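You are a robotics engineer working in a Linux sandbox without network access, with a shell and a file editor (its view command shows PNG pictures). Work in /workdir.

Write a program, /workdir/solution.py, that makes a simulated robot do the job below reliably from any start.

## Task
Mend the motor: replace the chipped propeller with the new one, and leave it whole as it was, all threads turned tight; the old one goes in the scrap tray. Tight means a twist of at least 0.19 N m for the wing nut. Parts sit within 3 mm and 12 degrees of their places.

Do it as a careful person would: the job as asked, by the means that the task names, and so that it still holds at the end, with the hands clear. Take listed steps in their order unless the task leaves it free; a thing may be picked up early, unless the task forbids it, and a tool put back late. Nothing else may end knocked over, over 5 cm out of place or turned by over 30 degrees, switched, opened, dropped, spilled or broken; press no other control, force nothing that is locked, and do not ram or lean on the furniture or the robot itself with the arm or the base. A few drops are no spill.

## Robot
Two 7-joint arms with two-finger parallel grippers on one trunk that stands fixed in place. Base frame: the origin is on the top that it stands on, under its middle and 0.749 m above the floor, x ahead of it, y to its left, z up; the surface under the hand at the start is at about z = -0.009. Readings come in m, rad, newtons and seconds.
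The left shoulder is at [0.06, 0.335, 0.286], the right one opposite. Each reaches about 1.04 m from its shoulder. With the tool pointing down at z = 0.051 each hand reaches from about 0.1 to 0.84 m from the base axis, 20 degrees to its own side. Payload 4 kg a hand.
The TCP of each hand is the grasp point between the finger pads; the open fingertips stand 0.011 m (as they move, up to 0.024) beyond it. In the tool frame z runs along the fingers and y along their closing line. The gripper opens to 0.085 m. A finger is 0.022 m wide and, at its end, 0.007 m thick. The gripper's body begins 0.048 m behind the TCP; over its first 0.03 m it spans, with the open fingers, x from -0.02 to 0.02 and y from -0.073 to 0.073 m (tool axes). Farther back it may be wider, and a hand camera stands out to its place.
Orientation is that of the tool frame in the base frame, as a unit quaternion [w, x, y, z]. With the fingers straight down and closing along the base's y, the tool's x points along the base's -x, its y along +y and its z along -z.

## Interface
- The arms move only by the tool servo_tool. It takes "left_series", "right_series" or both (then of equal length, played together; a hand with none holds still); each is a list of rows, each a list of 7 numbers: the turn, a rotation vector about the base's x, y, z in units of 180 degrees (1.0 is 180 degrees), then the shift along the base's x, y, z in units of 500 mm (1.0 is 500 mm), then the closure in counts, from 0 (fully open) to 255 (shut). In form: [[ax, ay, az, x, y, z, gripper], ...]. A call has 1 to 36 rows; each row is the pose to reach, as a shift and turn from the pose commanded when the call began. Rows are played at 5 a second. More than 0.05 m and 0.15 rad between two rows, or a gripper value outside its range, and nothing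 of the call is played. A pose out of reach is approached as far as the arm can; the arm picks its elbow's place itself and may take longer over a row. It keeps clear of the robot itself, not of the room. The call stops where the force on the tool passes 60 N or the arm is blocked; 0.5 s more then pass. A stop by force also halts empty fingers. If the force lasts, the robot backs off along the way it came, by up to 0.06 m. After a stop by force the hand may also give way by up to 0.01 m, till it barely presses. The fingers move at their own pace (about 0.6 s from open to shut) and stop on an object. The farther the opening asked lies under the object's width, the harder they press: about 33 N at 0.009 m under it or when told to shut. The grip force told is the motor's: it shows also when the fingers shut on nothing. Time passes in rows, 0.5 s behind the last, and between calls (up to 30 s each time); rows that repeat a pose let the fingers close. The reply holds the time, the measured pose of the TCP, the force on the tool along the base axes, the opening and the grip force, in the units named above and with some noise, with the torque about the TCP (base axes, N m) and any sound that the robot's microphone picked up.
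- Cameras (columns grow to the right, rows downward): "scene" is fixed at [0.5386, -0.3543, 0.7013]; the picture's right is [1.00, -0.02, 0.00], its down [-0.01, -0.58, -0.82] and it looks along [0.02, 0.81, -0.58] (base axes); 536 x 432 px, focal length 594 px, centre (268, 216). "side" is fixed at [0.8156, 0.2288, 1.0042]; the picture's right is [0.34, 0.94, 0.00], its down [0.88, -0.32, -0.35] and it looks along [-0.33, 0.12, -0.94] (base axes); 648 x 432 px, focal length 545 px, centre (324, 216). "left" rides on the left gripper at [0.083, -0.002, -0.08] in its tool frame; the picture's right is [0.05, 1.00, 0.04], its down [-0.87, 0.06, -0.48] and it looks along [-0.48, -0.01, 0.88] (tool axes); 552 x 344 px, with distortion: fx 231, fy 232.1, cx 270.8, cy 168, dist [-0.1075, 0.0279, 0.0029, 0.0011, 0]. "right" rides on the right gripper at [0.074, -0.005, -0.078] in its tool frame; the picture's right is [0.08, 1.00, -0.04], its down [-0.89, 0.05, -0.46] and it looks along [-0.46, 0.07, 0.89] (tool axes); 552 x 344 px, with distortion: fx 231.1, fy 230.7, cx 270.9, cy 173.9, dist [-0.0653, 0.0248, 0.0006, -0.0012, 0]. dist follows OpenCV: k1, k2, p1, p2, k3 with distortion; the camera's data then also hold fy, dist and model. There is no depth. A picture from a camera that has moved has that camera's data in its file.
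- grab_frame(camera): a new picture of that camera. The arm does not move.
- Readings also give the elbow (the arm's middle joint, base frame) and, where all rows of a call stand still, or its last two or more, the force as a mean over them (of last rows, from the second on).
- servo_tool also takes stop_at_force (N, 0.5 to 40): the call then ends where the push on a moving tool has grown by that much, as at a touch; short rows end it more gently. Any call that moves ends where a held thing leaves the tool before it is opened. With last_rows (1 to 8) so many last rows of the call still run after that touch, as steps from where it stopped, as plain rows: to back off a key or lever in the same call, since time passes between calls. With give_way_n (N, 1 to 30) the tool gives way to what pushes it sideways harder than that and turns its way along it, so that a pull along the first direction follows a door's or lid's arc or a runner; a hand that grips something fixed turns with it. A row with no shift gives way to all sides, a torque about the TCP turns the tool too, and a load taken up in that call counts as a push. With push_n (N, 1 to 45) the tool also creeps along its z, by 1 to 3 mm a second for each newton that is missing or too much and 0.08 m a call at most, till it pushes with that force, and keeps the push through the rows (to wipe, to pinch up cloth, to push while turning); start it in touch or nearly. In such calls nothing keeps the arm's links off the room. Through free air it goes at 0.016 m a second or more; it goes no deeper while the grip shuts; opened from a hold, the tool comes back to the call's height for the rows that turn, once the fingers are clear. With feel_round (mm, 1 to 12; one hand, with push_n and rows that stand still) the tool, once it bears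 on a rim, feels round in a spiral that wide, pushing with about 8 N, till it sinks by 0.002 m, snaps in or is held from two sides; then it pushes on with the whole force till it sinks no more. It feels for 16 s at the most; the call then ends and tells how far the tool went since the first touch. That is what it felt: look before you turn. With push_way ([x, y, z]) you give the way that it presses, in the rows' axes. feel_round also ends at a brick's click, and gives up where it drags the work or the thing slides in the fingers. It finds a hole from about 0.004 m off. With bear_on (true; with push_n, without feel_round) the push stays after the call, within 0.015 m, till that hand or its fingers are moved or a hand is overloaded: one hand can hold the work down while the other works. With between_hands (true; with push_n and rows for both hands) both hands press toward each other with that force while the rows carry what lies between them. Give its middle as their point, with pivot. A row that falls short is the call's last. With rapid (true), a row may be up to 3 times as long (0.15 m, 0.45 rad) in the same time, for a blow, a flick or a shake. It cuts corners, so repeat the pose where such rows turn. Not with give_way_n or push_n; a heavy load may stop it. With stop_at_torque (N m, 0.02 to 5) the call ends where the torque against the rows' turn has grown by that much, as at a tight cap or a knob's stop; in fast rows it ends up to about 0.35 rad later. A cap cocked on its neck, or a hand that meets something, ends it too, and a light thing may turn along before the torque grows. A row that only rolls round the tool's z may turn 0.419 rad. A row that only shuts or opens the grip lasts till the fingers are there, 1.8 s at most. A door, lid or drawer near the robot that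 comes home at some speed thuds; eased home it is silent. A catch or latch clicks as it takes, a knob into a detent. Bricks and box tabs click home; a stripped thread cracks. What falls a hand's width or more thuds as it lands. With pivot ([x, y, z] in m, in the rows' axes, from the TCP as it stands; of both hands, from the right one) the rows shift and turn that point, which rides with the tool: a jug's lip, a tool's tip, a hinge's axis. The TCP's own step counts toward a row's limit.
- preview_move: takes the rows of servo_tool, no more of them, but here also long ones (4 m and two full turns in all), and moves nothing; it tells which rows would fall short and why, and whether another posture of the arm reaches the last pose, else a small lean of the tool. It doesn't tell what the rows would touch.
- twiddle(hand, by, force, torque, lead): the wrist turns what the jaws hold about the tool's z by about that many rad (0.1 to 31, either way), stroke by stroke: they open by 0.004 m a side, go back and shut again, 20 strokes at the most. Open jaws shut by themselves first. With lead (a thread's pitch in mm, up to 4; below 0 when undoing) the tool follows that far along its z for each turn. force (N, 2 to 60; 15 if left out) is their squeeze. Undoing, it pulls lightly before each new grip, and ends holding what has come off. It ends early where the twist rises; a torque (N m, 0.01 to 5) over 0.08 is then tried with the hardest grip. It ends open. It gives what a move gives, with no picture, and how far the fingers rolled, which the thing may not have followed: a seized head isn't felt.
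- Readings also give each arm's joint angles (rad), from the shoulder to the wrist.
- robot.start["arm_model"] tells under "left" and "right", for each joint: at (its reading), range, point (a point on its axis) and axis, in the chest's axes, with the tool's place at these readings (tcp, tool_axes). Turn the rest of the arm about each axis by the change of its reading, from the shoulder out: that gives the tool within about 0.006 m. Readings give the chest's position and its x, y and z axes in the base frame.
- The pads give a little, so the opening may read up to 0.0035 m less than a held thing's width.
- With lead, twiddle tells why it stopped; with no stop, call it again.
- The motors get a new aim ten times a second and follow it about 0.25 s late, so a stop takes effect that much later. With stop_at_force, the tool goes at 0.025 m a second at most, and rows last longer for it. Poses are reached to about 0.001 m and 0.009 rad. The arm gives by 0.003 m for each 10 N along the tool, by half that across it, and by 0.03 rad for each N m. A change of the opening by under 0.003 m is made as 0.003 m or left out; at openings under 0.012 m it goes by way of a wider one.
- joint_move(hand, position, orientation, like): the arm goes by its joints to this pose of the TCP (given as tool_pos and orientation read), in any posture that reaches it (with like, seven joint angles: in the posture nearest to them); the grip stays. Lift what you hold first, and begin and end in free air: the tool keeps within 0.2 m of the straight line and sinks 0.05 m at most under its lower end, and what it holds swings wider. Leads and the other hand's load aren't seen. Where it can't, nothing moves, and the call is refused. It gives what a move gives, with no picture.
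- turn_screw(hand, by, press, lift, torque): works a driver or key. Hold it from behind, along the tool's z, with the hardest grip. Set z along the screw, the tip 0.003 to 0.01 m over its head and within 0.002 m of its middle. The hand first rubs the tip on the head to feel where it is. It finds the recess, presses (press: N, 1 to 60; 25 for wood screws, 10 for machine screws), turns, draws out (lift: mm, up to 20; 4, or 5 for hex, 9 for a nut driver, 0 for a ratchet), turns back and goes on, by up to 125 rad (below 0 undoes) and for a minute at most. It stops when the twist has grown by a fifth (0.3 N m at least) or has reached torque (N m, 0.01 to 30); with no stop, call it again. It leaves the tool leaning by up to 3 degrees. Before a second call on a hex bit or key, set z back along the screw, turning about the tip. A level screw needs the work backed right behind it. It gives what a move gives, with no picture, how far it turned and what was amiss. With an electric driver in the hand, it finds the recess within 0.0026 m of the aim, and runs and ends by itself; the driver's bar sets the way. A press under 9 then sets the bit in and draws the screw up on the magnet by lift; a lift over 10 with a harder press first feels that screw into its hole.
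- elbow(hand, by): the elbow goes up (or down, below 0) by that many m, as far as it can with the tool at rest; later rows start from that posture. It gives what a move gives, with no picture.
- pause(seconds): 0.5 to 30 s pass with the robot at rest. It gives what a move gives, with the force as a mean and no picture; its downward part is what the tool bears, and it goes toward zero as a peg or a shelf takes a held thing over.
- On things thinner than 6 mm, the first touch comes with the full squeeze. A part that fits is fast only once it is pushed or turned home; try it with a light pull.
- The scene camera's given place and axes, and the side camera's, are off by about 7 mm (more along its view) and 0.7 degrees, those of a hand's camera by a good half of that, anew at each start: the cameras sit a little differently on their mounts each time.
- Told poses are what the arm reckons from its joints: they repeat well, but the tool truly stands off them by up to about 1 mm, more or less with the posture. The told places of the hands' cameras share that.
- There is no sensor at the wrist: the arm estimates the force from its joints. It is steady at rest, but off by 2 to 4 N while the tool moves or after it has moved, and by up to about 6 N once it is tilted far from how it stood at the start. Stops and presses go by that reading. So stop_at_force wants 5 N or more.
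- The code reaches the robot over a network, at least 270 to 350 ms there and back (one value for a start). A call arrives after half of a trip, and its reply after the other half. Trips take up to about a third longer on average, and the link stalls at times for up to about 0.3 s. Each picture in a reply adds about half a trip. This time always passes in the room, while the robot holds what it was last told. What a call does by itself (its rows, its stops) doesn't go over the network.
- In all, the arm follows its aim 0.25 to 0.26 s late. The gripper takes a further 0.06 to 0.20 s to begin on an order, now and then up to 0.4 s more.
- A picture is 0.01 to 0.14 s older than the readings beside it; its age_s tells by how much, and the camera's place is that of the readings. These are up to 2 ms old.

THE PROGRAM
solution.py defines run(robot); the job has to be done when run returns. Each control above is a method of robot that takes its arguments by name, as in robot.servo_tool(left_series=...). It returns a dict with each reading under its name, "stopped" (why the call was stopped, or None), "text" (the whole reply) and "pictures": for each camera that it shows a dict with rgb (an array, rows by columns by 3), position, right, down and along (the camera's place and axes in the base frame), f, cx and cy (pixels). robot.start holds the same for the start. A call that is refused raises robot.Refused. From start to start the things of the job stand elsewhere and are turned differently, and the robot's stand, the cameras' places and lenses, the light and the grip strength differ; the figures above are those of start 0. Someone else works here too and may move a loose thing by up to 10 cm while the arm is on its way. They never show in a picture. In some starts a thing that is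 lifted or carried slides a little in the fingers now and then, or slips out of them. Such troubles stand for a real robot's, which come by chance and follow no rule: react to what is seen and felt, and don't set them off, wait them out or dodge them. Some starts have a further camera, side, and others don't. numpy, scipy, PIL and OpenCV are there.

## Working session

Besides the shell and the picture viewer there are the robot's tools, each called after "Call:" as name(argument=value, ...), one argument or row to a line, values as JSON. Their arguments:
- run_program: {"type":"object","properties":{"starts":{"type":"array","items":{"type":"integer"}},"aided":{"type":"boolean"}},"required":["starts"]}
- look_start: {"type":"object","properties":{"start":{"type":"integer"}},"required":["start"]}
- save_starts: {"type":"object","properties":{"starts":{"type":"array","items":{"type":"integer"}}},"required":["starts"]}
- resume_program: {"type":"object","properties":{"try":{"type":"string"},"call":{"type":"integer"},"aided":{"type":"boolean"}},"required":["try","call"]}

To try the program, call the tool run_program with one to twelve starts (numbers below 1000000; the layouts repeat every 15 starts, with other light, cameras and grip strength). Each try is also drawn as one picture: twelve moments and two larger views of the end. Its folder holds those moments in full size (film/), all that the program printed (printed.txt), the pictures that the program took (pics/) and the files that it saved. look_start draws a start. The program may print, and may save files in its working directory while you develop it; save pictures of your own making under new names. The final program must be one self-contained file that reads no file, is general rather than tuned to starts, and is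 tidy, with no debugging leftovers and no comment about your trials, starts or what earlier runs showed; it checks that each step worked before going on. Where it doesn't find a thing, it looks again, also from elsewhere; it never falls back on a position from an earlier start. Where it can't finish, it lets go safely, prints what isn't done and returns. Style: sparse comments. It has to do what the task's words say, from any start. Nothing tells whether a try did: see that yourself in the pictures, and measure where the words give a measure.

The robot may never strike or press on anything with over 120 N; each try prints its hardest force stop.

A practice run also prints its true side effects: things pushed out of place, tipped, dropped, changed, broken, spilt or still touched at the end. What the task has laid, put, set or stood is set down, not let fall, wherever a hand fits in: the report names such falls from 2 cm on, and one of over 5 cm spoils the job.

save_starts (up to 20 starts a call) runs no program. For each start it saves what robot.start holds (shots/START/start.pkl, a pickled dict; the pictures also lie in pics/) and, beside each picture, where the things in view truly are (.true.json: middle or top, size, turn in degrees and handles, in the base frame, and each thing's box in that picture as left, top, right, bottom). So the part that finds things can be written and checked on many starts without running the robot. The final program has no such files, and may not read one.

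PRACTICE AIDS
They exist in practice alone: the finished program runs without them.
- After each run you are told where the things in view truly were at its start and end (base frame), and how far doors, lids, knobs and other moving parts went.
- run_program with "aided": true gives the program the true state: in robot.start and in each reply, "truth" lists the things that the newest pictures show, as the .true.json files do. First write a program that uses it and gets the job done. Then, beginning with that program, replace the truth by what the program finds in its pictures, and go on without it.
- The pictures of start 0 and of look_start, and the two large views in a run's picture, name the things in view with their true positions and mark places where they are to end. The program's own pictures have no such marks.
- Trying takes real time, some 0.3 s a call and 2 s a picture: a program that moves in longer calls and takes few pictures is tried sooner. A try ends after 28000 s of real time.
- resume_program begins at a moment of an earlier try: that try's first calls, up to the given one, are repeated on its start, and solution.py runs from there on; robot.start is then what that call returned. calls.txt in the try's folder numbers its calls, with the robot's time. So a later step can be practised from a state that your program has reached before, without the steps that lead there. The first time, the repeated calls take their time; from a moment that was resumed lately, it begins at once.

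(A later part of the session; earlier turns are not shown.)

```bash
cd /workdir && sed -n 1,440p dev/p3_job.py
```

```text
class Part:
    """A loose part: its width in the fingers, its middle's depth beyond the TCP, the hand's yaws on it."""

    def __init__(self, name, shape, width, depth, sides, seat):
        self.name, self.shape, self.width, self.depth, self.sides = name, shape, width, depth, np.radians(sides)
        self.half, self.radius = shape.height / 2, np.hypot(*shape.points.T[:2]).max()
        self.seat = seat + self.half
        self.pose, self.stays = None, False

    @property
    def on_side(self):
        least, most = (1.1, 2.0) if self.shape is PROPELLER else (0.6, 2.9)
        return least < tilt_of(self.pose) < most

    @property
    def levelled(self):
        """Its pose as the fingers will make it: they roll a part on its side until it is level."""
        p, R, _ = self.pose
        return Pose(p, R @ rz(bearing(R[2]) - PI / 2) if self.on_side else R)

    def stand(self, R):
        """How high its middle is over what it rests on."""
        return -np.min(self.shape.points @ R[2])

    def settled(self, pose):
        """The pose that it rocks into when it is let go leaning on an edge."""
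        p, R, _ = pose
        flat = Pose(at(p - 1.2 * self.half * R[:, 2], p[2] - self.stand(R) + self.half), swing(R[:, 2], UP) @ R)
        return flat if tilt_of(pose) < 1 else pose

    def across(self, R):
        """Its width between the fingers when it is turned by R in the tool frame."""
        x, y, _ = R @ self.shape.points.T
        return np.ptp(y[np.abs(x) < 0.015])

    def fits_in(self, grip):
        """Whether it can be put on the shaft in a grip; a propeller may need turning over first."""
        askew = np.arccos(np.clip(abs(grip.R[2, 2]) if self.shape is PROPELLER else -grip.R[2, 2], -1, 1))
        firm = grip.p[2] < self.depth + 0.004 and self.across(grip.R) > self.width - 0.005
        return firm and not self.on_side and askew < (0.04 if self.shape is NUT else 0.5)


CARRY = 0.182
ALL_ROUND = np.arange(12) * PI / 6
EITHER_WAY = [rz(yaw) @ face for yaw in (0, PI) for face in turns_of(1, [0, PI])]
SIDES_ON_SIDE = [turn(way * PI / 2 * np.eye(3)[axis]) for axis in (0, 2) for way in (-1, 1)]
BY_BLADE = turn([PI / 2 + 0.27, 0, 0]) @ turn([0, -PI / 2, 0])
# The room that knuckles, wrist and camera sweep on the way in, in the tool frame, and points round it all.
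HAND = np.array([box((-0.02, 0.02), (-0.07, 0.07), (-0.2, -0.045)),
                 box((-0.042, 0.042), (-0.047, 0.047), (-0.33, -0.08)),
                 box((0.055, 0.105), (-0.024, 0.024), (-0.2, -0.068))])
SWEPT = box((-0.045, 0.105), (-0.05, 0.05), (-0.06, -0.13, -0.2, -0.27, -0.35))
# Points on the motor, with the blades along x: its leg, clamp, board, fin, body, blades and shaft.
LEG = box((-0.011, 0.011), (0.06, 0.075), (0.048,))
MOTOR = np.vstack([LEG, box(np.linspace(-0.04, 0.04, 7), (0.087, 0.113), (0.035, 0.065)),
                   box((-0.062, 0.062), np.linspace(-0.061, 0.125, 20), (0.009,)),
                   box(np.linspace(-0.052, 0.052, 11), (-0.061, 0.125), (0.009,)),
                   box((0,), np.linspace(-0.085, -0.045, 5), (0.025, 0.04, 0.057)),
                   ring(0.036, 0.03, 20), ring(0.036, 0.06, 20),
                   box(np.linspace(-0.095, 0.095, 14), (-0.02, 0.02), (0.09,)), [SHAFT_END * UP]])
TRAY_RIM = np.vstack([box((-0.063, 0.063), np.linspace(-0.123, 0.123, 26), (0.019,)),
                      box(np.linspace(-0.053, 0.053, 11), (-0.123, 0.123), (0.019,))])


def hand_pose(pose, grip):
    """The TCP's pose for a part's pose; grip is the part's pose in the tool frame."""
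    R = pose.R @ grip.R.T
    return pose.p - R @ grip.p, R


def gap(boxes, points):
    """The least distance from some points to some boxes."""
    return np.maximum(boxes[:, :1] - points, points - boxes[:, -1:]).max(2).min()


def finger_gap(width, points):
    """The least distance from some points in the tool frame to the fingers at an opening."""
    half, tip = width / 2, tip_length(width)
    return gap(np.array([[(-0.011, half, -0.045), (0.011, half + 0.007, tip)],
                         [(-0.015, half + 0.004, -0.045), (0.015, half + 0.026, tip - 0.022)]]),
               np.column_stack([np.abs(points[:, :2]), points[:, 2]]))


def grip_on(pose, p, R):
    return Pose((pose.p - p) @ R, R.T @ pose.R)


class Job:
    def __init__(self, robot):
        self.robot = robot
        self.arms = [Arm(robot, side) for side in ("left", "right")]
        self.arm, self.helper = self.arms
        self.fix = np.zeros(6)
        self.nut = Part("wing nut", NUT, 0.044, 0.017, [0, 90, 180, 270], NUT_SEAT)
        self.washer = Part("washer", WASHER, 0.028, 0.0215, np.arange(0, 360, 30), WASHER_SEAT)
        self.old = Part("chipped propeller", PROPELLER, 0.052, 0.011, [-15, 15, 165, 195], PROPELLER_SEAT)
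        self.new = Part("new propeller", PROPELLER, 0.052, 0.011, [-15, 15, 165, 195], PROPELLER_SEAT)
        self.held = self.grip = self.girth = self.tray = None
        self.grid, self.clutter = np.zeros((1, 1, 3)), np.zeros((1, 1))

    # Seeing

    def look(self):
        arm = self.arm
        reply = self.robot.grab_frame(camera=arm.side)
        shot(self, reply)  #D
        return View(reply["pictures"][arm.side], self.fix, finger_boxes(arm.p, arm.R, arm.opening))

    def look_past(self):
        """A picture in which whatever the hand holds is masked."""
        view = self.look()
        if self.held:
            held, shape = self.held_pose(), self.held.shape
            view.fingers += [held.p + 1.1 * shape.points[piece] @ held.R.T for piece in shape.pieces]
        return view

    def look_from(self, p, roll):
        self.arm.move(p, tool(self.arm.mid_yaw(p) + roll), rest=2)
        self.check_hold()
        return self.look_past()

    def choose_arm(self, p):
        """Work with the arm that is nearer to p, and take the other out of its way."""
        self.arm, self.helper = sorted(self.arms, key=lambda arm: span(arm.shoulder, p))
        self.helper.step_aside()
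        self.arm.hang_over(p)

    def likely_places(self):
        hands = {arm.side: finger_boxes(arm.p, arm.R, arm.opening) for arm in self.arms}
        yield from motor_places([View(picture, fingers=hands.get(camera, ()))
                                 for camera, picture in self.robot.start["pictures"].items()])[:3]
        for angle in (0.6, 1.1, 0.1, -0.6, -1.1):
            p = at(0.58 * heading(angle), 0.4)
            self.choose_arm(p)
            yield from motor_places([self.look_from(p, roll) for roll in (-PI / 2, PI / 2)])[:2]

    def find_motor(self):
        """Pictures of the motor from all round, with the rough poses of its nut and propeller."""
        for near in self.likely_places():
            if min(span(arm.shoulder, near) for arm in self.arms) > 0.68:
                continue
            self.choose_arm(near)
            way = 1 if self.arm.roll_now() > 0 else -1
            views = [self.look_from(at(near, 0.315), way * roll) for roll in (2.1, 0, -2.1)]
            found = next(filter(None, (motor_in(view, near) for view in views)), None)
            if found:
                p = found[0].p
                outward = heading(bearing(p - self.arm.shoulder))
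                for roll, aside in ((-PI / 2, 0.05), (-PI / 2, 0), (0, 0), (PI / 2, 0), (PI / 2, 0.05)):
                    views.append(self.look_from(p + aside * outward + (0.052 + 0.6 * aside) * UP, way * roll))
                return (views, *found)
        raise Failed("the motor is nowhere in sight")

    def survey(self):
        views, nut, old = self.find_motor()
        arm = self.arm
        fix, nut = calibrate(views, nut, 0.01)
        saw('cal0', 'wing nut', nut)  #D

        # The fingertips on the wings give the height, which the pictures leave open.
        arm.move(nut.p + 0.05 * UP, tool(self.wing_yaw(nut, PI / 4)), width=0.028)
        arm.move(nut.p + 0.016 * UP, speed=0.008, rest=0, stop_at_force=6)
        show(arm, 'touch %s' % arm.read('joint angles'))  #D
        rise = arm.p[2] - tip_length(arm.opening) - self.nut.half - nut.p[2]
        if not arm.reply["stopped"] or rise > 0.02:
            raise Failed("the wing nut is not where it was seen")
        arm.move(arm.p + 0.02 * UP)
        self.fix, nut = calibrate(views, Pose(nut.p + rise * UP, nut.R), 1e-4,
                                  fix + np.r_[views[0].axes[2] * rise, 0, 0, 0])
        self.nut.pose = nut
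        self.old.pose = old = fit(PROPELLER, views, Pose(nut.p - 0.0375 * UP, old.R), ON_SHAFT)
        self.bench = old.p[2] - self.old.seat
        self.shaft = at(nut.p, self.bench)
        self.motor = Pose(self.shaft, min((old.R, old.R @ rz(PI)), key=lambda R: sum(
            view.sample(view.project(self.shaft + LEG @ R.T)).sum() for view in views[:3])))
        log('motor yaw', np.degrees(yaw_of(self.motor)).round())  #D
        self.washer.pose = self.shaft_goals(self.washer)[0]
        self.slant = arm.slant(self.shaft + (self.nut.seat + self.nut.depth) * UP)
        saw('cal', 'wing nut', nut); saw('cal', 'chipped propeller', old); log('bench', self.bench, 'fix', self.fix.round(4), 'slant', np.degrees(turn_vector(self.slant)).round(1))  #D

        self.tray = self.tray_in(views[:3]) or self.search(self.tray_in, self.shaft, "scrap tray")
        self.new.pose = self.part_in(self.new, views[:3])
        if not self.new.pose:
            self.find(self.new)
        saw('cal', 'scrap tray', self.tray); saw('cal', 'new propeller', self.new.pose)  #D
        self.map_bench(views[:3])

    def tray_in(self, views):
        """The scrap tray, if the pictures show it; once known, it is sought only near where it was."""
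        z, known = self.bench + 0.02, self.tray
        turns = [known.R @ rz(angle) for angle in np.linspace(-0.7, 0.7, 21)] if known else turns_of(45)
        peaks = [peak for view in views for peak in outline_peaks(TRAY, view, at(view.eye, z), 0.42, 0.004, turns, 2)]
        guesses = [Pose(at(peak.p, z - 0.009), peak.R) for peak in peaks]
        if known:
            guesses = [known] + [guess for guess in guesses if span(guess.p, known.p) < 0.12]
        tray = best_fit(TRAY, views, guesses, LEVEL)
        saw('tray_in', 'scrap tray', tray)  #D
        return tray if tray.score > (0.2 if known else 0.38) else None

    def part_in(self, part, views):
        """The pose of a part, lying about in any way or back on the shaft, if the pictures show it."""
        z = self.bench + part.half + 0.003
        other = {self.old: self.new, self.new: self.old}.get(part)
        guesses = [Pose(view.on_level(view.project(guess.p), z + up), guess.R)
                   for view in views for guess in sightings(part.shape, view, z) for up in (0, 0.014)]
        guesses = [guess for guess in guesses if not other or span(guess.p, other.pose.p) > 0.04]
        if not other:
            guesses += [guess for view in views for guess in sightings(part.shape, view, z + 0.09)
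                        if footprint(guess.p, self.motor, 0.1, 0.035)]
        poses = [self.at_rest(part, best_fit(part.shape, views, group, LOOSE))
                 for group in ([g for g in guesses if is_flat(g)], [g for g in guesses if not is_flat(g)])]
        if part is self.washer:
            under = at(np.mean([view.eye for view in views], 0), self.bench + part.radius)
            p, R, score = upright_washer(views, under, 0.3)
            poses.append(Pose(at(p, self.ground(p) + part.radius), R, score))
        if part.pose and span(part.pose.p, self.shaft) < 0.02:
            poses.append(self.on_shaft(part, views, turns_of(20), part.seat + np.array([0, 0.008])))
        for pose in poses: saw('part_in', part.name, pose)  #D
        return max((pose for pose in poses if pose.score > self.proof_needed(part, pose)),
                   key=lambda pose: pose.score - self.proof_needed(part, pose), default=None)

    def proof_needed(self, part, pose):
        """The score that a sighting must have; much else looks like a washer, above all like one that leans."""
        clutter = self.clutter[self.cells(pose.p)]
        proof = 0.45 if part.shape is PROPELLER and abs(pose.R[2, 2]) > 0.5 else 0.55
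        if part is self.washer and not is_flat(pose) and not is_upright(pose):
            proof = max(0.52, 0.63 + 20 * min(abs(self.aloft(part, pose)), 0.008) + clutter)
        return proof + 0.1 * (clutter > 0.03)

    def ground(self, p):
        """The height of what is under a place: the bench, the tray's floor or the motor's board."""
        on_board = footprint(p - 0.032 * self.motor.R[:, 1], self.motor, 0.062, 0.093)
        return self.bench + 0.0035 * footprint(p, self.tray, 0.06, 0.12) + 0.012 * on_board

    def aloft(self, part, pose):
        return pose.p[2] - part.stand(pose.R) - self.ground(pose.p)

    def at_rest(self, part, pose):
        """Take a pose that is all but flat as flat, and one that is all but on the ground as on it."""
        p, R, score = pose
        if part.radius * np.hypot(*R[:2, 2]) < 0.0035:
            pose = Pose(p, swing(R[:, 2], np.sign(R[2, 2]) * UP) @ R, score)
        aloft = self.aloft(part, pose)
        resting = aloft < 0.005 if is_flat(pose) else abs(aloft) < 0.004 and part.shape is not PROPELLER
        return Pose(p - resting * aloft * UP, pose.R, score)

    def search(self, finder, near, name):
        """Look all round from over a place and from beside it, until the finder has something."""
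        arm = self.arm
        for p in at(near, self.bench) + np.vstack([0.22 * UP, 0.33 * UP, ring(0.2, 0.33, 4)]):
            if arm.room(p, DOWN) > 0.01 and not self.overhang(p + ring(0.06, 0, 8)):
                arm.move(at(arm.p, max(arm.p[2], p[2])))
                way = 1 if arm.roll_now() > 0 else -1
                found = finder([self.look_from(p, way * roll) for roll in (2.1, 0, -2.1)])
                if found:
                    arm.move(at(found.p, p[2]))
                    return found
        raise Failed(f"the {name} is nowhere in sight")

    def find(self, part):
        self.rise()
        self.arm.jaws(0.085)
        near = part.pose.p if part.pose else self.shaft
        part.pose = self.search(lambda views: self.part_in(part, views), near, part.name)
        part.stays = np.linalg.norm(part.pose.p - near) < 0.004

    def map_bench(self, views):
        """Note for each cell round the motor how far it lies inside the bare bench, and among unknown things."""
        plans = [view.plan(self.shaft, 0.45, CELL) for view in views]
        self.grid = grid = plans[0][2]
        sample = footprint(grid, self.new.pose, 0.12, 0.08)
        bare, blocked = np.zeros_like(sample), np.zeros_like(sample)
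        for image, valid, _ in sorted(plans, key=lambda plan: -np.sum(plan[1] & sample)):
            if np.sum(valid & sample) > 50:
                cells = bare_bench(image, valid & sample)
                bare, blocked = bare | valid & cells, blocked | valid & ~cells
                sample = bare & ~blocked
        free = ndimage.binary_opening(bare & ~blocked & ~footprint(grid, self.tray, 0.07, 0.13), iterations=2)
        labels, _ = ndimage.label(free)
        away = np.linalg.norm(grid - self.shaft, axis=2)
        free &= np.isin(labels, labels[(away < 0.11) | footprint(grid, self.new.pose, 0.08, 0.06)])
        known = (away < 0.15) | footprint(grid, self.tray, 0.1, 0.16) | footprint(grid, self.new.pose, 0.13, 0.06)
        self.free, self.clutter = depth_in(free), depth_in(~(free | known))

    def cells(self, points):
        cells = np.round((points - self.grid[0, 0])[..., :2] / CELL).astype(int)
        return tuple(np.clip(cells, 0, len(self.grid) - 1).T)

    def overhang(self, points):
        """How far some points reach in among the unknown things, which may be tall."""
        heights = points[:, 2] - self.bench
        depths = self.clutter[self.cells(points)] + 0.015 - 0.35 * heights
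        return np.max(depths[heights < 0.28], initial=0)

    def on_shaft(self, part, views, turns, heights):
        """The pose of a part that sits on the shaft at about one of some heights."""
        return best_fit(part.shape, views, [Pose(self.shaft + z * UP, R) for z in heights for R in turns], ON_SHAFT)

    # Gripping and carrying

    @property
    def obstacles(self):
        return np.vstack([self.shaft + MOTOR @ self.motor.R.T, at(self.tray.p, self.bench) + TRAY_RIM @ self.tray.R.T])

    def strain(self, p, R):
        """How awkward a pose of the hand is: for the joints, and for keeping off the things about."""
        roll = abs(self.arm.roll(p, bearing(R[:, 1]) - PI / 2))
        lean = np.arccos(np.clip(-R[2, 2], -1, 1))
        clearance = min(gap(HAND, (self.obstacles - p) @ R), p[2] + np.min(HAND @ R[2]) - self.bench)
        overhang = self.overhang(p + SWEPT @ R.T)
        return (200 * max(0, 0.008 - self.arm.room(p, R)) + 0.05 * roll + 10 * max(0, roll - 2.5)
                + 0.5 * lean * (1 + lean) + 100 * max(0, 0.015 - clearance) + 5 * (clearance < 0)
                + 30 * (overhang + min(overhang, 0.04)))

    def hindrance(self, p, R, width):
        """How hard it is to bring the fingers, at an opening, into a pose."""
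        return (600 * max(0, 0.004 - finger_gap(width, (self.obstacles - p) @ R))
                + 200 * max(0, 0.008 - self.arm.room(at(p - 0.11 * R[:, 2], self.bench + CARRY), R)))

    def easiest(self, goals, grip):
        """The cost of the goal that is easiest to reach and most upright, and that goal."""
        return min(((self.strain(*hand_pose(goal, grip)) + 1.3 * tilt_of(goal) ** 2, goal) for goal in goals),
                   key=lambda option: option[0], default=(0, None))

    def grip_option(self, part, R, blocked):
        """The cost and the grip for a hand turned by R; blocked tells on which lines the tips met things, how high."""
        pose = part.levelled
        top = pose.p[2] + (0 if part.on_side else part.stand(-pose.R) - 0.0045)
        heights = [z for line, z in blocked if abs(R[:, 1] @ line) > 0.8]
        floor = max([self.bench, pose.p[2] - part.stand(pose.R)] + [z for z in heights if z < top])
        width = part.across(R.T @ pose.R)
        # Leaning fingers reach down to a flat washer with their lower corners only.
        aside = -0.008 * np.clip(2 * R[2, 0], -1, 1) if part is self.washer and not part.on_side else 0
        spare = pose.p[2] - aside * R[2, 0] - floor - 0.001 - tip_droop(R, width)
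        least = 0.024 * (part.shape is PROPELLER) if part.on_side else part.depth
        depth = max(least, tip_length(width) + spare / R[2, 2])
        grip = Pose(np.array([aside, 0, depth]), R.T @ pose.R)
        p, _ = hand_pose(pose, grip)
        hindered = sum(2 if z > floor else 0.5 for z in heights) + self.hindrance(p, R, width + 0.012)
        unfit = 0.7 * (width < part.width - 0.005) + (not part.fits_in(grip))
        return self.strain(p, R) + 30 * grip.p[2] + hindered + unfit, grip

    def choose_grip(self, part, goals, blocked=()):
        """The way to hold a part that suits both where it is and where it goes."""
        pose, sides = part.levelled, SIDES_ON_SIDE if part.on_side else map(rz, part.sides)
        leans = [lean for lean in np.radians(np.arange(-180, 180, 3))
                 if part.shape is not PROPELLER or abs(np.sin(lean)) < 0.46]
        turns = [pose.R @ side @ tool(0, lean) for side in sides for lean in leans]
        options = [self.grip_option(part, R, blocked)
                   for R in turns if R[2, 2] < -0.45 and part.across(R.T @ pose.R) < 0.07]
        _, grip = min(options, key=lambda option: option[0] + self.easiest(goals, option[1])[0], default=(0, None))
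        if not grip or self.arm.room(*hand_pose(pose, grip)) < 0:
            raise Failed(f"the {part.name} lies out of reach")
        return grip

    def check_hold(self):
        arm = self.arm
        if self.held and (arm.opening < self.girth - 0.008 or "left the tool" in (arm.reply["stopped"] or "")):
            show(self.arm, 'DROPPED')  #D
            self.held.pose = self.held_pose()
            self.let_go()
            raise Lost

    def held_pose(self):
        return Pose(self.arm.p + self.arm.R @ self.grip.p, self.arm.R @ self.grip.R)

    def go(self, p, R=None, **options):
        stopped = self.arm.move(p, R, **options)
        show(self.arm, 'go')  #D
        self.check_hold()
        if self.arm.reply["stopped"] and "stop_at_force" not in options:
            raise Failed(f"the arm was stopped: {stopped}")
        return stopped

    def lower(self, p, R, force=7):
        """Go slowly down toward a pose; True if something was met on the way."""
        return bool(self.go(p, R, speed=0.012, rest=0, stop_at_force=force))

    def rise(self):
        p, top = self.arm.aim[0], self.bench + CARRY
        if p[2] < top - 0.005:
            self.go(at(p, top), speed=0.05 if span(p, self.shaft) < 0.02 else 0.12, rest=0)

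    def go_over(self, p, R, width=None):
        """Go at carrying height; where the straight way passes too near the shoulder, by a wider one."""
        arm = self.arm
        self.rise()
        if not self.held:
            arm.unwind()
        for _ in range(3):
            self.go(at(p, self.bench + CARRY), R, width=width, speed=0.15)
            if span(arm.p, p) < 0.01:
                return
            self.go(arm.p + 0.08 * heading(bearing(arm.p - arm.shoulder)), tool(split(arm.R)[0]))
        raise Failed("the arm cannot reach")

    def close_on(self, part, grip):
        """Shut the fingers; they open again unless they stop at the part's width."""
        self.held, self.grip, self.girth, part.stays = part, grip, part.across(grip.R), False
        self.arm.jaws(0)
        show(self.arm, 'closed')  #D
        if abs(self.arm.opening - self.girth) > 0.0035:
            self.let_go()
        return bool(self.held)

    def let_go(self):
        self.held = None
        self.arm.jaws(self.girth + 0.016)

    def regard(self):
        """See how the held part lies in the fingers now; most likely it has only slid down or turned."""
        self.check_hold()
        arm, shape, held, views = self.arm, self.held.shape, self.held_pose(), [self.look()]
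        slid = best_fit(shape, views, [Pose(held.p - drop * UP, held.R @ rz(yaw))
                                       for drop in np.arange(5) * 0.0045 for yaw in (0, -0.13, 0.13)], SLID)
        tipped = best_fit(shape, views, [Pose(slid.p + x * arm.R[:, 0], turn(tip * arm.R[:, 1]) @ slid.R)
                                         for x in (-0.004, 0, 0.004) for tip in (-0.25, 0, 0.25)], IN_HAND, arm.R)
        seen = tipped if tipped.score > slid.score + 0.1 else slid
        saw('regard', self.held.name, seen); log('   shift', ((seen.p - held.p) @ arm.R * 1e3).round(1), 'turn', np.degrees(turn_vector(seen.R @ held.R.T) @ arm.R).round(1), 'TIPPED' if seen is tipped else '')  #D
        if seen.score > 0.4:
            self.grip = grip_on(seen, arm.p, arm.R)

    def is_mounted(self, part):
        return span(part.pose.p, self.shaft) < 0.004

    def still_there(self, part):
        """Look at a part again; False if it is not where it should be."""
        if part is self.washer and is_upright(part.pose):
            seen = upright_washer([self.look()], part.pose.p, 0.03)
            saw('again', part.name, seen)  #D
            return seen.score > 0.4 and span(seen.p, part.pose.p) < 0.01
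        flat = is_flat(part.pose) and self.aloft(part, part.pose) < 0.001
        slack = ON_SHAFT if self.is_mounted(part) else LEVEL if flat else LEANING
        pose = self.at_rest(part, fit(part.shape, [self.look()], part.pose, slack))
        saw('again', part.name, pose)  #D
        if pose.score < max(0.28, 0.58 * (part.pose.score or 0.6)):
            return False
        part.pose = pose
        return True
```

```bash
cd /workdir && sed -n 440,880p dev/p3_job.py
```

```text
    def follow(self, part, grip, R):
        """The hand's pose on a part after another look; one that was missed but had stayed is taken as hidden."""
        was = part.pose
        if not self.still_there(part) and not part.stays:
            raise Lost
        if part is not self.washer:
            R = rz(turn_vector(part.pose.R @ was.R.T)[2]) @ R
        return part.pose.p - R @ grip.p, R

    def reach_for(self, part, grip, spare):
        """Bring the fingers round a part and ease them up to it; False if they meet something else."""
        arm, girth = self.arm, part.across(grip.R)
        p, R = hand_pose(part.levelled, grip)
        self.go_over(p - 0.11 * R[:, 2], R, width=girth + spare)
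        for back in (0.11, 0.055, 0) if R[2, 2] > -0.9 else (0.055, 0):
            p, R = self.follow(part, grip, R)
            stopped = arm.move(p - back * R[:, 2], R, speed=0.025, stop_at_force=10 if back else 8)
            show(arm, 'reach')  #D
            if stopped and np.linalg.norm(arm.p - p) > 0.003:
                return False
        if not stopped:
            arm.settle(*self.follow(part, grip, R), 0.0007)
        arm.play([(*arm.aim, girth + slack) for slack in (0.007, 0.0035, 0)])
        show(arm, 'eased')  #D
        if arm.opening > girth + 0.0035:
            arm.jaws(girth + spare)
            return False
        return True

    def drag_out(self, part):
        """Draw a part that is hemmed in away from the things about, with the shut fingertips on its top."""
        middle, obstacles = part.pose.p, self.obstacles
        top, walls = middle + part.stand(-part.pose.R) * UP, obstacles[obstacles[:, 2] > self.ground(middle)]
        way = max(ring(1, 0), key=lambda way: min(np.linalg.norm(middle + far * way - walls, axis=1).min() - 0.4 * far
                                                  for far in (0.02, 0.04, 0.06)))
        turns = [tool(yaw, lean) for yaw in np.arange(24) * PI / 12 for lean in np.linspace(-1, 0.6, 9)]
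        p, R = min(((top - R @ [-0.009 * np.clip(5 * R[2, 0], -1, 1), 0, tip_length(0)], R) for R in turns),
                   key=lambda pose: self.strain(*pose) + self.hindrance(*pose, 0.012))
        self.go_over(p - 0.11 * R[:, 2], R, width=0)
        legs = (self.go(p + 0.004 * UP - back * R[:, 2], R, speed=0.025, stop_at_force=8) for back in (0.11, 0))
        if not any(legs) and self.lower(p - 0.022 * UP, R):
            self.go(self.arm.p - 0.0015 * UP, R, speed=0.02)
            self.go(self.arm.aim[0] + 0.055 * way, R, speed=0.02, stop_at_force=12)
        self.go(self.arm.p - 0.095 * R[:, 2], speed=0.12, rest=0)
        self.find(part)

    def pick_up(self, part, goals):
        """Take a part from where it lies, trying other grips where one is blocked or the part sticks."""
        arm, blocked = self.arm, []
        for attempt in range(9):
            if len(blocked) == 2 + attempt // 3 and part.shape is not PROPELLER:
                self.drag_out(part)
                blocked = []
            if tilt_of(part.pose) > 0.6:
                goals = () if part.shape is PROPELLER else self.bench_goals(part)
            grip, tight = self.choose_grip(part, goals, blocked), blocked or span(part.pose.p, self.shaft) < 0.13
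            try:
                reached = self.reach_for(part, grip, 0.012 if tight else 0.024)
                blocked.append((arm.R[:, 1], self.bench - 0.01 if reached else arm.tips))
                if reached and self.close_on(part, grip):
                    if self.go(arm.p - 0.012 * arm.R[:, 2], speed=0.025, rest=0, stop_at_force=15):
                        self.let_go()
                self.held or log('   BLOCKED at', round((blocked[-1][1] - self.bench) * 1e3, 1))  #D
            finally:
                self.go(arm.p - 0.095 * arm.R[:, 2], speed=0.12, rest=0)
            if self.held:
                return
            self.find(part)
        raise Failed(f"the {part.name} could not be picked up")

    def turn_over(self, part):
        """Have the other hand take the held propeller by a blade, roll it over and give it back."""
        helper, middle = self.helper, at([0.42, 0], self.bench + 0.38)
        above = at(self.arm.p, middle[2])
        offered = rz(bearing(helper.shoulder - middle)) @ turn([0, -PI / 4, 0])
        _, pose = self.easiest([Pose(middle, offered @ R) for R in EITHER_WAY], self.grip)
        self.go(above)
        self.go(*hand_pose(pose, self.grip))
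        self.regard()
        p, R = hand_pose(pose, self.grip)
        self.go(p, R, speed=0.025)
        pinch, clear = (middle + out * offered[:, 0] for out in (0.078, 0.15))
        try:
            helper.move(clear, offered @ BY_BLADE, width=0.04)
            show(helper, 'helper')  #D
            helper.move(pinch, speed=0.04)
            helper.jaws(0)
            show(helper, 'helper'); self.look()  #D
            if helper.opening < 0.001:
                raise Failed(f"the {part.name} could not be turned over")
            self.let_go()
            self.go(p - 0.06 * R[:, 2])
            helper.spin(pinch, offered @ BY_BLADE @ rz(PI))
            show(helper, 'helper')  #D
            part.pose = pose = Pose(middle, pose.R @ turn([PI, 0, 0]))
            self.go(p, speed=0.025, stop_at_force=10)
            if not self.close_on(part, grip_on(pose, p, R)):
                raise Lost
        finally:
            helper.jaws(0.04)
            helper.move(clear)
            helper.step_aside()
            show(helper, 'helper')  #D
        self.regard()
        self.go(above, tool(self.arm.mid_yaw(above)))

    def fetch(self, part, goals):
        """Take a part in a good grip; one that is tumbled or hemmed in is first set right on the open bench."""
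        for _ in range(6):
            self.pick_up(part, goals)
            if part.fits_in(self.grip):
                return self.turn_over(part) if part is self.new and self.grip.R[2, 2] > 0 else None
            self.park(part)
        raise Failed(f"the {part.name} cannot be set the right way up")

    def work_round(self, p, R, push, radius, twist=0.0):
        """Circle round the line through p with a light push along it, to free a part that catches on the shaft."""
        centre = at(p, self.arm.p[2] + push)
        angles = np.linspace(0, 2 * PI, 25 if twist else 9)
        self.arm.play([(centre + radius * heading(a), rz(twist * np.sin(a)) @ R) for a in angles] + [(centre, R)])
        show(self.arm, 'WORKED')  #D
        self.check_hold()

    def draw_up(self, p, R):
        """Slide the held part up and off the shaft."""
        for attempt in range(8):
            if not self.go(at(p, self.bench + CARRY), R, speed=0.025, stop_at_force=8 + 4 * attempt):
                return
            self.work_round(p, R, 0.0025, 0.001 + 0.0002 * attempt)
        raise Failed(f"the {self.held.name} does not come off the shaft")

    def pull_off(self, part, goals):
        grip = self.choose_grip(part, goals)
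        p, R = hand_pose(part.pose, grip)
        self.go_over(p, R, width=part.width + 0.022)
        self.go(p + 0.025 * UP, R, speed=0.08)
        self.arm.settle(p + 0.025 * UP, R, 0.001)
        self.go(p, R, speed=0.02, stop_at_force=8)
        if self.arm.p[2] > p[2] + 0.002 or not self.close_on(part, grip):
            raise Lost
        self.draw_up(p, R)

    def bears_at(self, goal, within):
        """Whether the held part is down in a pose; where the hand stopped early, the part may have slid in it."""
        if self.held_pose().p[2] > goal.p[2] + within:
            self.regard()
        return self.held_pose().p[2] < goal.p[2] + within

    def set_down(self, goal, within):
        """Lower the held part into a pose until it bears; False if it does not bear close to it."""
        self.go(*hand_pose(Pose(goal.p + 0.035 * UP, goal.R), self.grip), speed=0.12)
        self.regard()
        p, R = hand_pose(goal, self.grip)
        self.go(p + 0.03 * UP, R, speed=0.05)
        if self.lower(p - 0.02 * UP, R) and self.bears_at(goal, within):
            self.let_go()
            if abs(R[2, 1]) > 0.5:
                self.go(self.arm.p - 0.05 * R[:, 2] - 0.015 * UP, speed=0.04)
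        self.rise()
        return not self.held

    def bench_goals(self, part):
        """Poses for a part on the bare bench near the motor, within easy reach and clear of the other things."""
        def distance(p):
            return np.linalg.norm((self.grid - p)[..., :2], axis=2)

        clear = self.free
        for other in {self.nut, self.washer, self.old, self.new} - {part}:
            clear = np.minimum(clear, distance(other.pose.p) - max(other.radius, 0.03))
        away, out = distance(self.shaft), distance(self.arm.shoulder)
        cost = np.where((away > 0.13) & (out > 0.28) & (out < 0.66) & (clear > max(part.radius, 0.025)),
                        away + 0.3 * np.abs(self.grid[..., 1]) - 5 * np.minimum(clear, 0.06), np.inf)
        if np.isinf(cost.min()):
            raise Failed("there is no free place on the bench")
        spot = self.grid[np.unravel_index(np.argmin(cost), cost.shape)]
        # On its side, its top has to point where the hand can lean to stand it up.
        best = sorted(ALL_ROUND, key=lambda way: self.strain(spot + 0.022 * UP, tool(way, 0.7)))[:3]
        tipping = 0.8 if part.shape is PROPELLER else 0.45
        turns = [rz(way) @ turn([0, tilt, 0]) @ rz(spin) for tilt, ways in ((PI / 2, best), (tipping, ALL_ROUND))
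                 for way in ways for spin in (-PI / 2, PI / 2)]
        turns += [rz(yaw) @ face for yaw in ALL_ROUND for face in turns_of(1, [0, PI])]
        return [Pose(spot + part.stand(R) * UP, R) for R in turns]

    def looks_bare(self, spot):
        image, valid, _ = self.look_past().plan(spot, 0.025, CELL)
        valid = ndimage.binary_erosion(valid, iterations=2, border_value=1)
        log('spot', spot.round(3), 'clear', self.free[self.cells(spot)], 'valid', valid.mean(), valid.any() and np.mean(valid & ~bare_bench(image, valid)))  #D
        return not valid.any() or np.mean(valid & ~bare_bench(image, valid)) < 0.1

    def park(self, part):
        for _ in range(5):
            _, goal = self.easiest(self.bench_goals(part), self.grip)
            spot = at(goal.p, self.bench)
            self.go_over(*hand_pose(goal, self.grip))
            if self.looks_bare(spot) and self.set_down(goal, 0.01):
                part.pose = part.settled(goal)
                return
            self.free = np.minimum(self.free, np.linalg.norm(self.grid - spot, axis=2) - 0.03)
        raise Failed(f"the {part.name} could not be set down")

    # The steps of the job

    def transfer(self, part, put, goals=()):
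        """Take a part and put it somewhere; look for it and begin again if it does not end there."""
        keep(self, put.__name__.strip("<>") + '_' + part.name)  #D
        for _ in range(6):
            with suppress(Lost):
                log('== take', part.name)  #D
                if not self.is_mounted(part):
                    (self.pick_up if put == self.park else self.fetch)(part, goals)
                elif part is self.nut:
                    self.undo_nut()
                else:
                    self.pull_off(part, goals)
                log('== put', part.name)  #D
                put(part)
                if self.still_there(part):
                    return
            print(f"The {part.name} is not where it should be; looking for it.")
            keep(self, 'drop%d' % self.arm.reply['time'])  #D
            self.find(part)
        raise Failed(f"the {part.name} keeps getting away")

    def tray_goals(self):
        p = at(self.tray.p, self.ground(self.tray.p) + self.old.half)
        return [Pose(p, self.tray.R @ rz(PI / 2) @ R) for R in EITHER_WAY]

    def shaft_goals(self, part):
        yaws = yaw_of(self.motor) + (np.array([0, PI]) if part.shape is PROPELLER else ALL_ROUND)
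        return [Pose(self.shaft + part.seat * UP, rz(yaw)) for yaw in yaws]

    def scrap(self, part):
        for _ in range(4):
            _, goal = self.easiest(self.tray_goals(), self.grip)
            self.go_over(*hand_pose(goal, self.grip))
            tray = fit(TRAY, [self.look_past()], self.tray, LEVEL)
            saw('tray', 'scrap tray', tray)  #D
            if tray.score > 0.18 and span(tray.p, self.tray.p) < 0.01 and self.set_down(goal, 0.005):
                part.pose = goal
                return
            self.tray = self.search(self.tray_in, self.tray.p, "scrap tray")
        raise Failed("the chipped propeller could not be set down in the tray")

    def onto_shaft(self, goal):
        """Bring the held part down over the shaft's end; returns the hand's pose for the goal, and if it is on."""
        arm, part = self.arm, self.held
        self.go_over(*hand_pose(goal, self.grip))
        self.regard()
        p, R = hand_pose(goal, self.grip)
        end = p[2] + SHAFT_END + part.half - part.seat
        entered = end - (0.001 if part is self.nut else 0.0035)
        self.go(at(p, end + 0.008), R, speed=0.04)
        arm.settle(at(p, end + 0.008), R)
        self.lower(p - 0.006 * UP, R)
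        log('past end', part.name, round((end - arm.p[2]) * 1e3, 1))  #D
        if arm.p[2] > entered:
            self.work_round(p, R, -0.002, 0.0012)
            self.lower(p - 0.006 * UP, R)
        if arm.p[2] > entered:
            arm.play([arm.aim] * 3, push_n=10, feel_round=5, push_way=[0, 0, -1])
            show(self.arm, 'FEEL')  #D
            p = at(arm.p, p[2]) if arm.p[2] < entered else p
            self.lower(p - 0.006 * UP, R)
        return p, R, arm.p[2] < entered

    def mount(self, part):
        """Slide the held part down to its seat; if it will not go, set it aside to be gripped afresh."""
        _, goal = self.easiest(self.shaft_goals(part), self.grip)
        p, R, entered = self.onto_shaft(goal)
        for attempt in range(6 * entered):
            low, held = self.bears_at(goal, 0.012), self.held_pose()
            if low:
                felt = held.p[2] - goal.p[2]
                seen = self.on_shaft(part, [self.look()], [rz(yaw_of(held))], [part.seat + felt / 2])
                saw('mounted', part.name, seen); log('over seat', round((seen.p[2] - goal.p[2]) * 1e3, 1), round((held.p[2] - goal.p[2]) * 1e3, 1))  #D
                if seen.p[2] - goal.p[2] < (0.003 if felt < 0.002 else 0.002):
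                    part.pose = goal
                    self.let_go()
                    return self.rise()
            on_pin = low and part is self.new
            self.work_round(p, R, -0.0025, 0.001 + 0.0002 * attempt, 0.08 * attempt * on_pin)
            self.lower(p - 0.006 * UP, R, 7 + 3 * attempt)
        self.draw_up(p, R)
        self.park(part)
        raise Lost

    def wing_yaw(self, nut, roll):
        """The hand's yaw for gripping the nut by its wing tips, as near to a roll of the wrist as may be."""
        wanted = self.arm.mid_yaw(nut.p) + roll
        return wanted + wrap(yaw_of(nut) + PI / 2 - wanted, PI)

    def grip_wings(self, roll):
        """Take the nut on the shaft by its wing tips."""
        nut, grip = self.nut, Pose(self.nut.depth * UP, tool(PI / 2).T)
        for _ in range(3):
            pose = Pose(at(self.shaft, nut.pose.p[2]), self.slant @ rz(self.wing_yaw(nut.pose, roll) - PI / 2))
            p, R = hand_pose(pose, grip)
            if np.linalg.norm(self.arm.p - p) > 0.006:
                self.go_over(p, R, width=nut.width + 0.018)
                self.go(p, R, speed=0.025, stop_at_force=8)
            else:
                self.arm.spin(p, R)
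            self.arm.settle(p, R, 0.001)
            if self.close_on(nut, grip):
                nut.pose = pose
                return
            self.rise()
            self.see_nut()
        raise Failed("the wing nut cannot be gripped")

    def see_nut(self):
        """Check on the nut on the shaft; returns how far it stands over its seat."""
        nut = self.nut
        for _ in range(2):
            seen = self.on_shaft(nut, [self.look()], rz(yaw_of(nut.pose)) @ turns_of(6), [nut.pose.p[2] - self.bench])
            saw('nut', 'wing nut', seen); log('   height', round((nut.pose.p[2] - self.bench - nut.seat) * 1e3, 1), 'seen', round((seen.p[2] - self.bench - nut.seat) * 1e3, 1))  #D
            if seen.score > 0.4:
                nut.pose = Pose((nut.pose.p + seen.p) / 2, seen.R)
                return nut.pose.p[2] - self.bench - nut.seat
            self.rise()
        raise Lost

    def turn_nut(self, angle, step, **options):
        """Turn the held nut about the shaft, following its thread; True if the turn was stopped."""
        p, R = self.nut.pose[:2]
        angles = np.linspace(0, angle, int(np.ceil(abs(angle) / step)) + 1)[1:]
        stopped = self.arm.play([hand_pose(Pose(p + PITCH * a / (2 * PI) * UP, R @ rz(a)), self.grip)
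                                 for a in [*angles, angle]], **options)
        show(self.arm, 'turned')  #D
        if stopped:
            angle += wrap(yaw_of(self.held_pose()) - bearing((R @ rz(angle))[:, 0]) + angle / 2) - angle / 2
        self.nut.pose = Pose(p + PITCH * angle / (2 * PI) * UP, R @ rz(angle))
        return bool(stopped)

    def nut_is_fast(self):
        """Try the held nut with a light pull."""
        p, R = hand_pose(self.nut.pose, self.grip)
        z = self.arm.p[2]
        self.go(at(p, z + 0.0035), R, speed=0.01)
        log('   pulled', round((self.arm.p[2] - z) * 1e3, 1))  #D
        if self.arm.p[2] > z + 0.0007:
            return False
        self.go(at(p, z), R, speed=0.04, rest=0)
        return True

    def undo_nut(self):
        height = self.nut.pose.p[2] - self.bench - self.nut.seat
        for _ in range(24):
            self.grip_wings(-1.0)
            self.turn_nut(PI / 2 - self.arm.roll_now(), 0.38)
            if height > 0.005 and not self.nut_is_fast():
                return self.draw_up(*self.arm.aim)
            self.let_go()
            height = self.see_nut()
        raise Failed("the wing nut does not come off")

    def start_nut(self, nut):
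        """Set the held nut on the shaft, its wings along the blades, and turn it until the thread holds it."""
        yaw = self.wing_yaw(self.motor, 1.1)
        for attempt in range(5):
            R = self.slant @ rz(bearing((tool(yaw) @ self.grip.R)[:, 0]))
            self.onto_shaft(Pose(self.shaft + nut.seat * UP, R))
            nut.pose = Pose(self.shaft if attempt % 2 == 0 else self.held_pose().p, R)
            stroke = -2.4 - self.arm.roll_now()
            for _ in range(2):
                nut.pose = Pose(at(nut.pose.p, self.held_pose().p[2] - 0.002), nut.pose.R)
                self.turn_nut(stroke / 2, 0.14, stop_at_torque=0.45)
            if self.nut_is_fast():
                nut.pose = Pose(at(self.shaft, self.held_pose().p[2]), nut.pose.R)
                return self.let_go()
            yaw = self.arm.mid_yaw(self.shaft) + 2.4
        raise Failed("the wing nut does not take the thread")

    def let_go_of_twist(self):
        """The twist that the hand had on the nut, from what is lost of it on letting go."""
        before = self.arm.read("moment")[2]
        self.let_go()
        log('   twist', round(before - self.arm.read("moment")[2], 2))  #D
        return before - self.arm.read("moment")[2]

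    def screw_on(self, nut):
        """Run the nut down by half turns, then tighten it in small steps until it no longer follows."""
        self.start_nut(nut)
        twist, height = 0.0, self.see_nut()
        for _ in range(40):
            snug, before = twist > 0.16, yaw_of(nut.pose)
            step, torque = (0.1, 0.27) if height < 0.0025 else (0.38, 0.45)
            self.grip_wings(max(self.arm.roll_now(), -0.5) if snug else 1.0)
            if snug or self.turn_nut(-PI / 2 - self.arm.roll_now(), step, stop_at_torque=torque):
                self.turn_nut(-0.1, 0.035)
            twist, height = self.let_go_of_twist(), self.see_nut()
            if snug and twist > 0.33 and height < 0.0025 and wrap(before - yaw_of(nut.pose), PI) < 0.05:
                print(f"The wing nut stands against a twist of {twist:.2f} N m.")
                return self.rise()
        raise Failed("the wing nut does not get tight")

    def check_tray(self):
        self.go(at(self.old.pose.p, self.bench + 0.25))
        if not self.still_there(self.old):
            self.find(self.old)
            self.tray = self.search(self.tray_in, self.tray.p, "scrap tray")
        if not footprint(self.old.pose.p, self.tray, 0.035, 0.04):
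            self.transfer(self.old, self.scrap, self.tray_goals())

    def withdraw(self):
        """Leave the work with an empty hand; what it holds is set down, or left on the shaft if it sticks there."""
        arm = self.arm
        with suppress(Failed, self.robot.Refused):
            if self.held and not self.go(at(arm.p, self.bench + CARRY), speed=0.025, stop_at_force=10):
                self.park(self.held)
        with suppress(self.robot.Refused):
            if self.held:
                arm.move(at(arm.p, self.bench), speed=0.02, stop_at_force=7)
                self.let_go()
            arm.move(at(arm.p, max(arm.p[2], 0.3)), speed=0.05)

    def steps(self):
        nut, washer, old, new = self.nut, self.washer, self.old, self.new
        return [("find the motor", self.survey),
                ("take off the wing nut", lambda: self.transfer(nut, self.park)),
                ("take off the washer", lambda: self.transfer(washer, self.park)),
                ("scrap the chipped propeller", lambda: self.transfer(old, self.scrap, self.tray_goals())),
                ("fit the new propeller", lambda: self.transfer(new, self.mount, self.shaft_goals(new))),
                ("fit the washer", lambda: self.transfer(washer, self.mount, self.shaft_goals(washer))),
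                ("screw the wing nut tight", lambda: self.transfer(nut, self.screw_on)),
                ("check the scrap tray", self.check_tray)]


def run(robot):
    job = Job(robot)
    steps = job.steps()
    try:
        while steps:
            steps[0][1]()
            steps.pop(0)
        print("The propeller is replaced and the wing nut is tight.")
    except Exception as error:
        print(f"Stopped: {error}. Not done: {', '.join(name for name, _ in steps)}.")
    job.withdraw()
```

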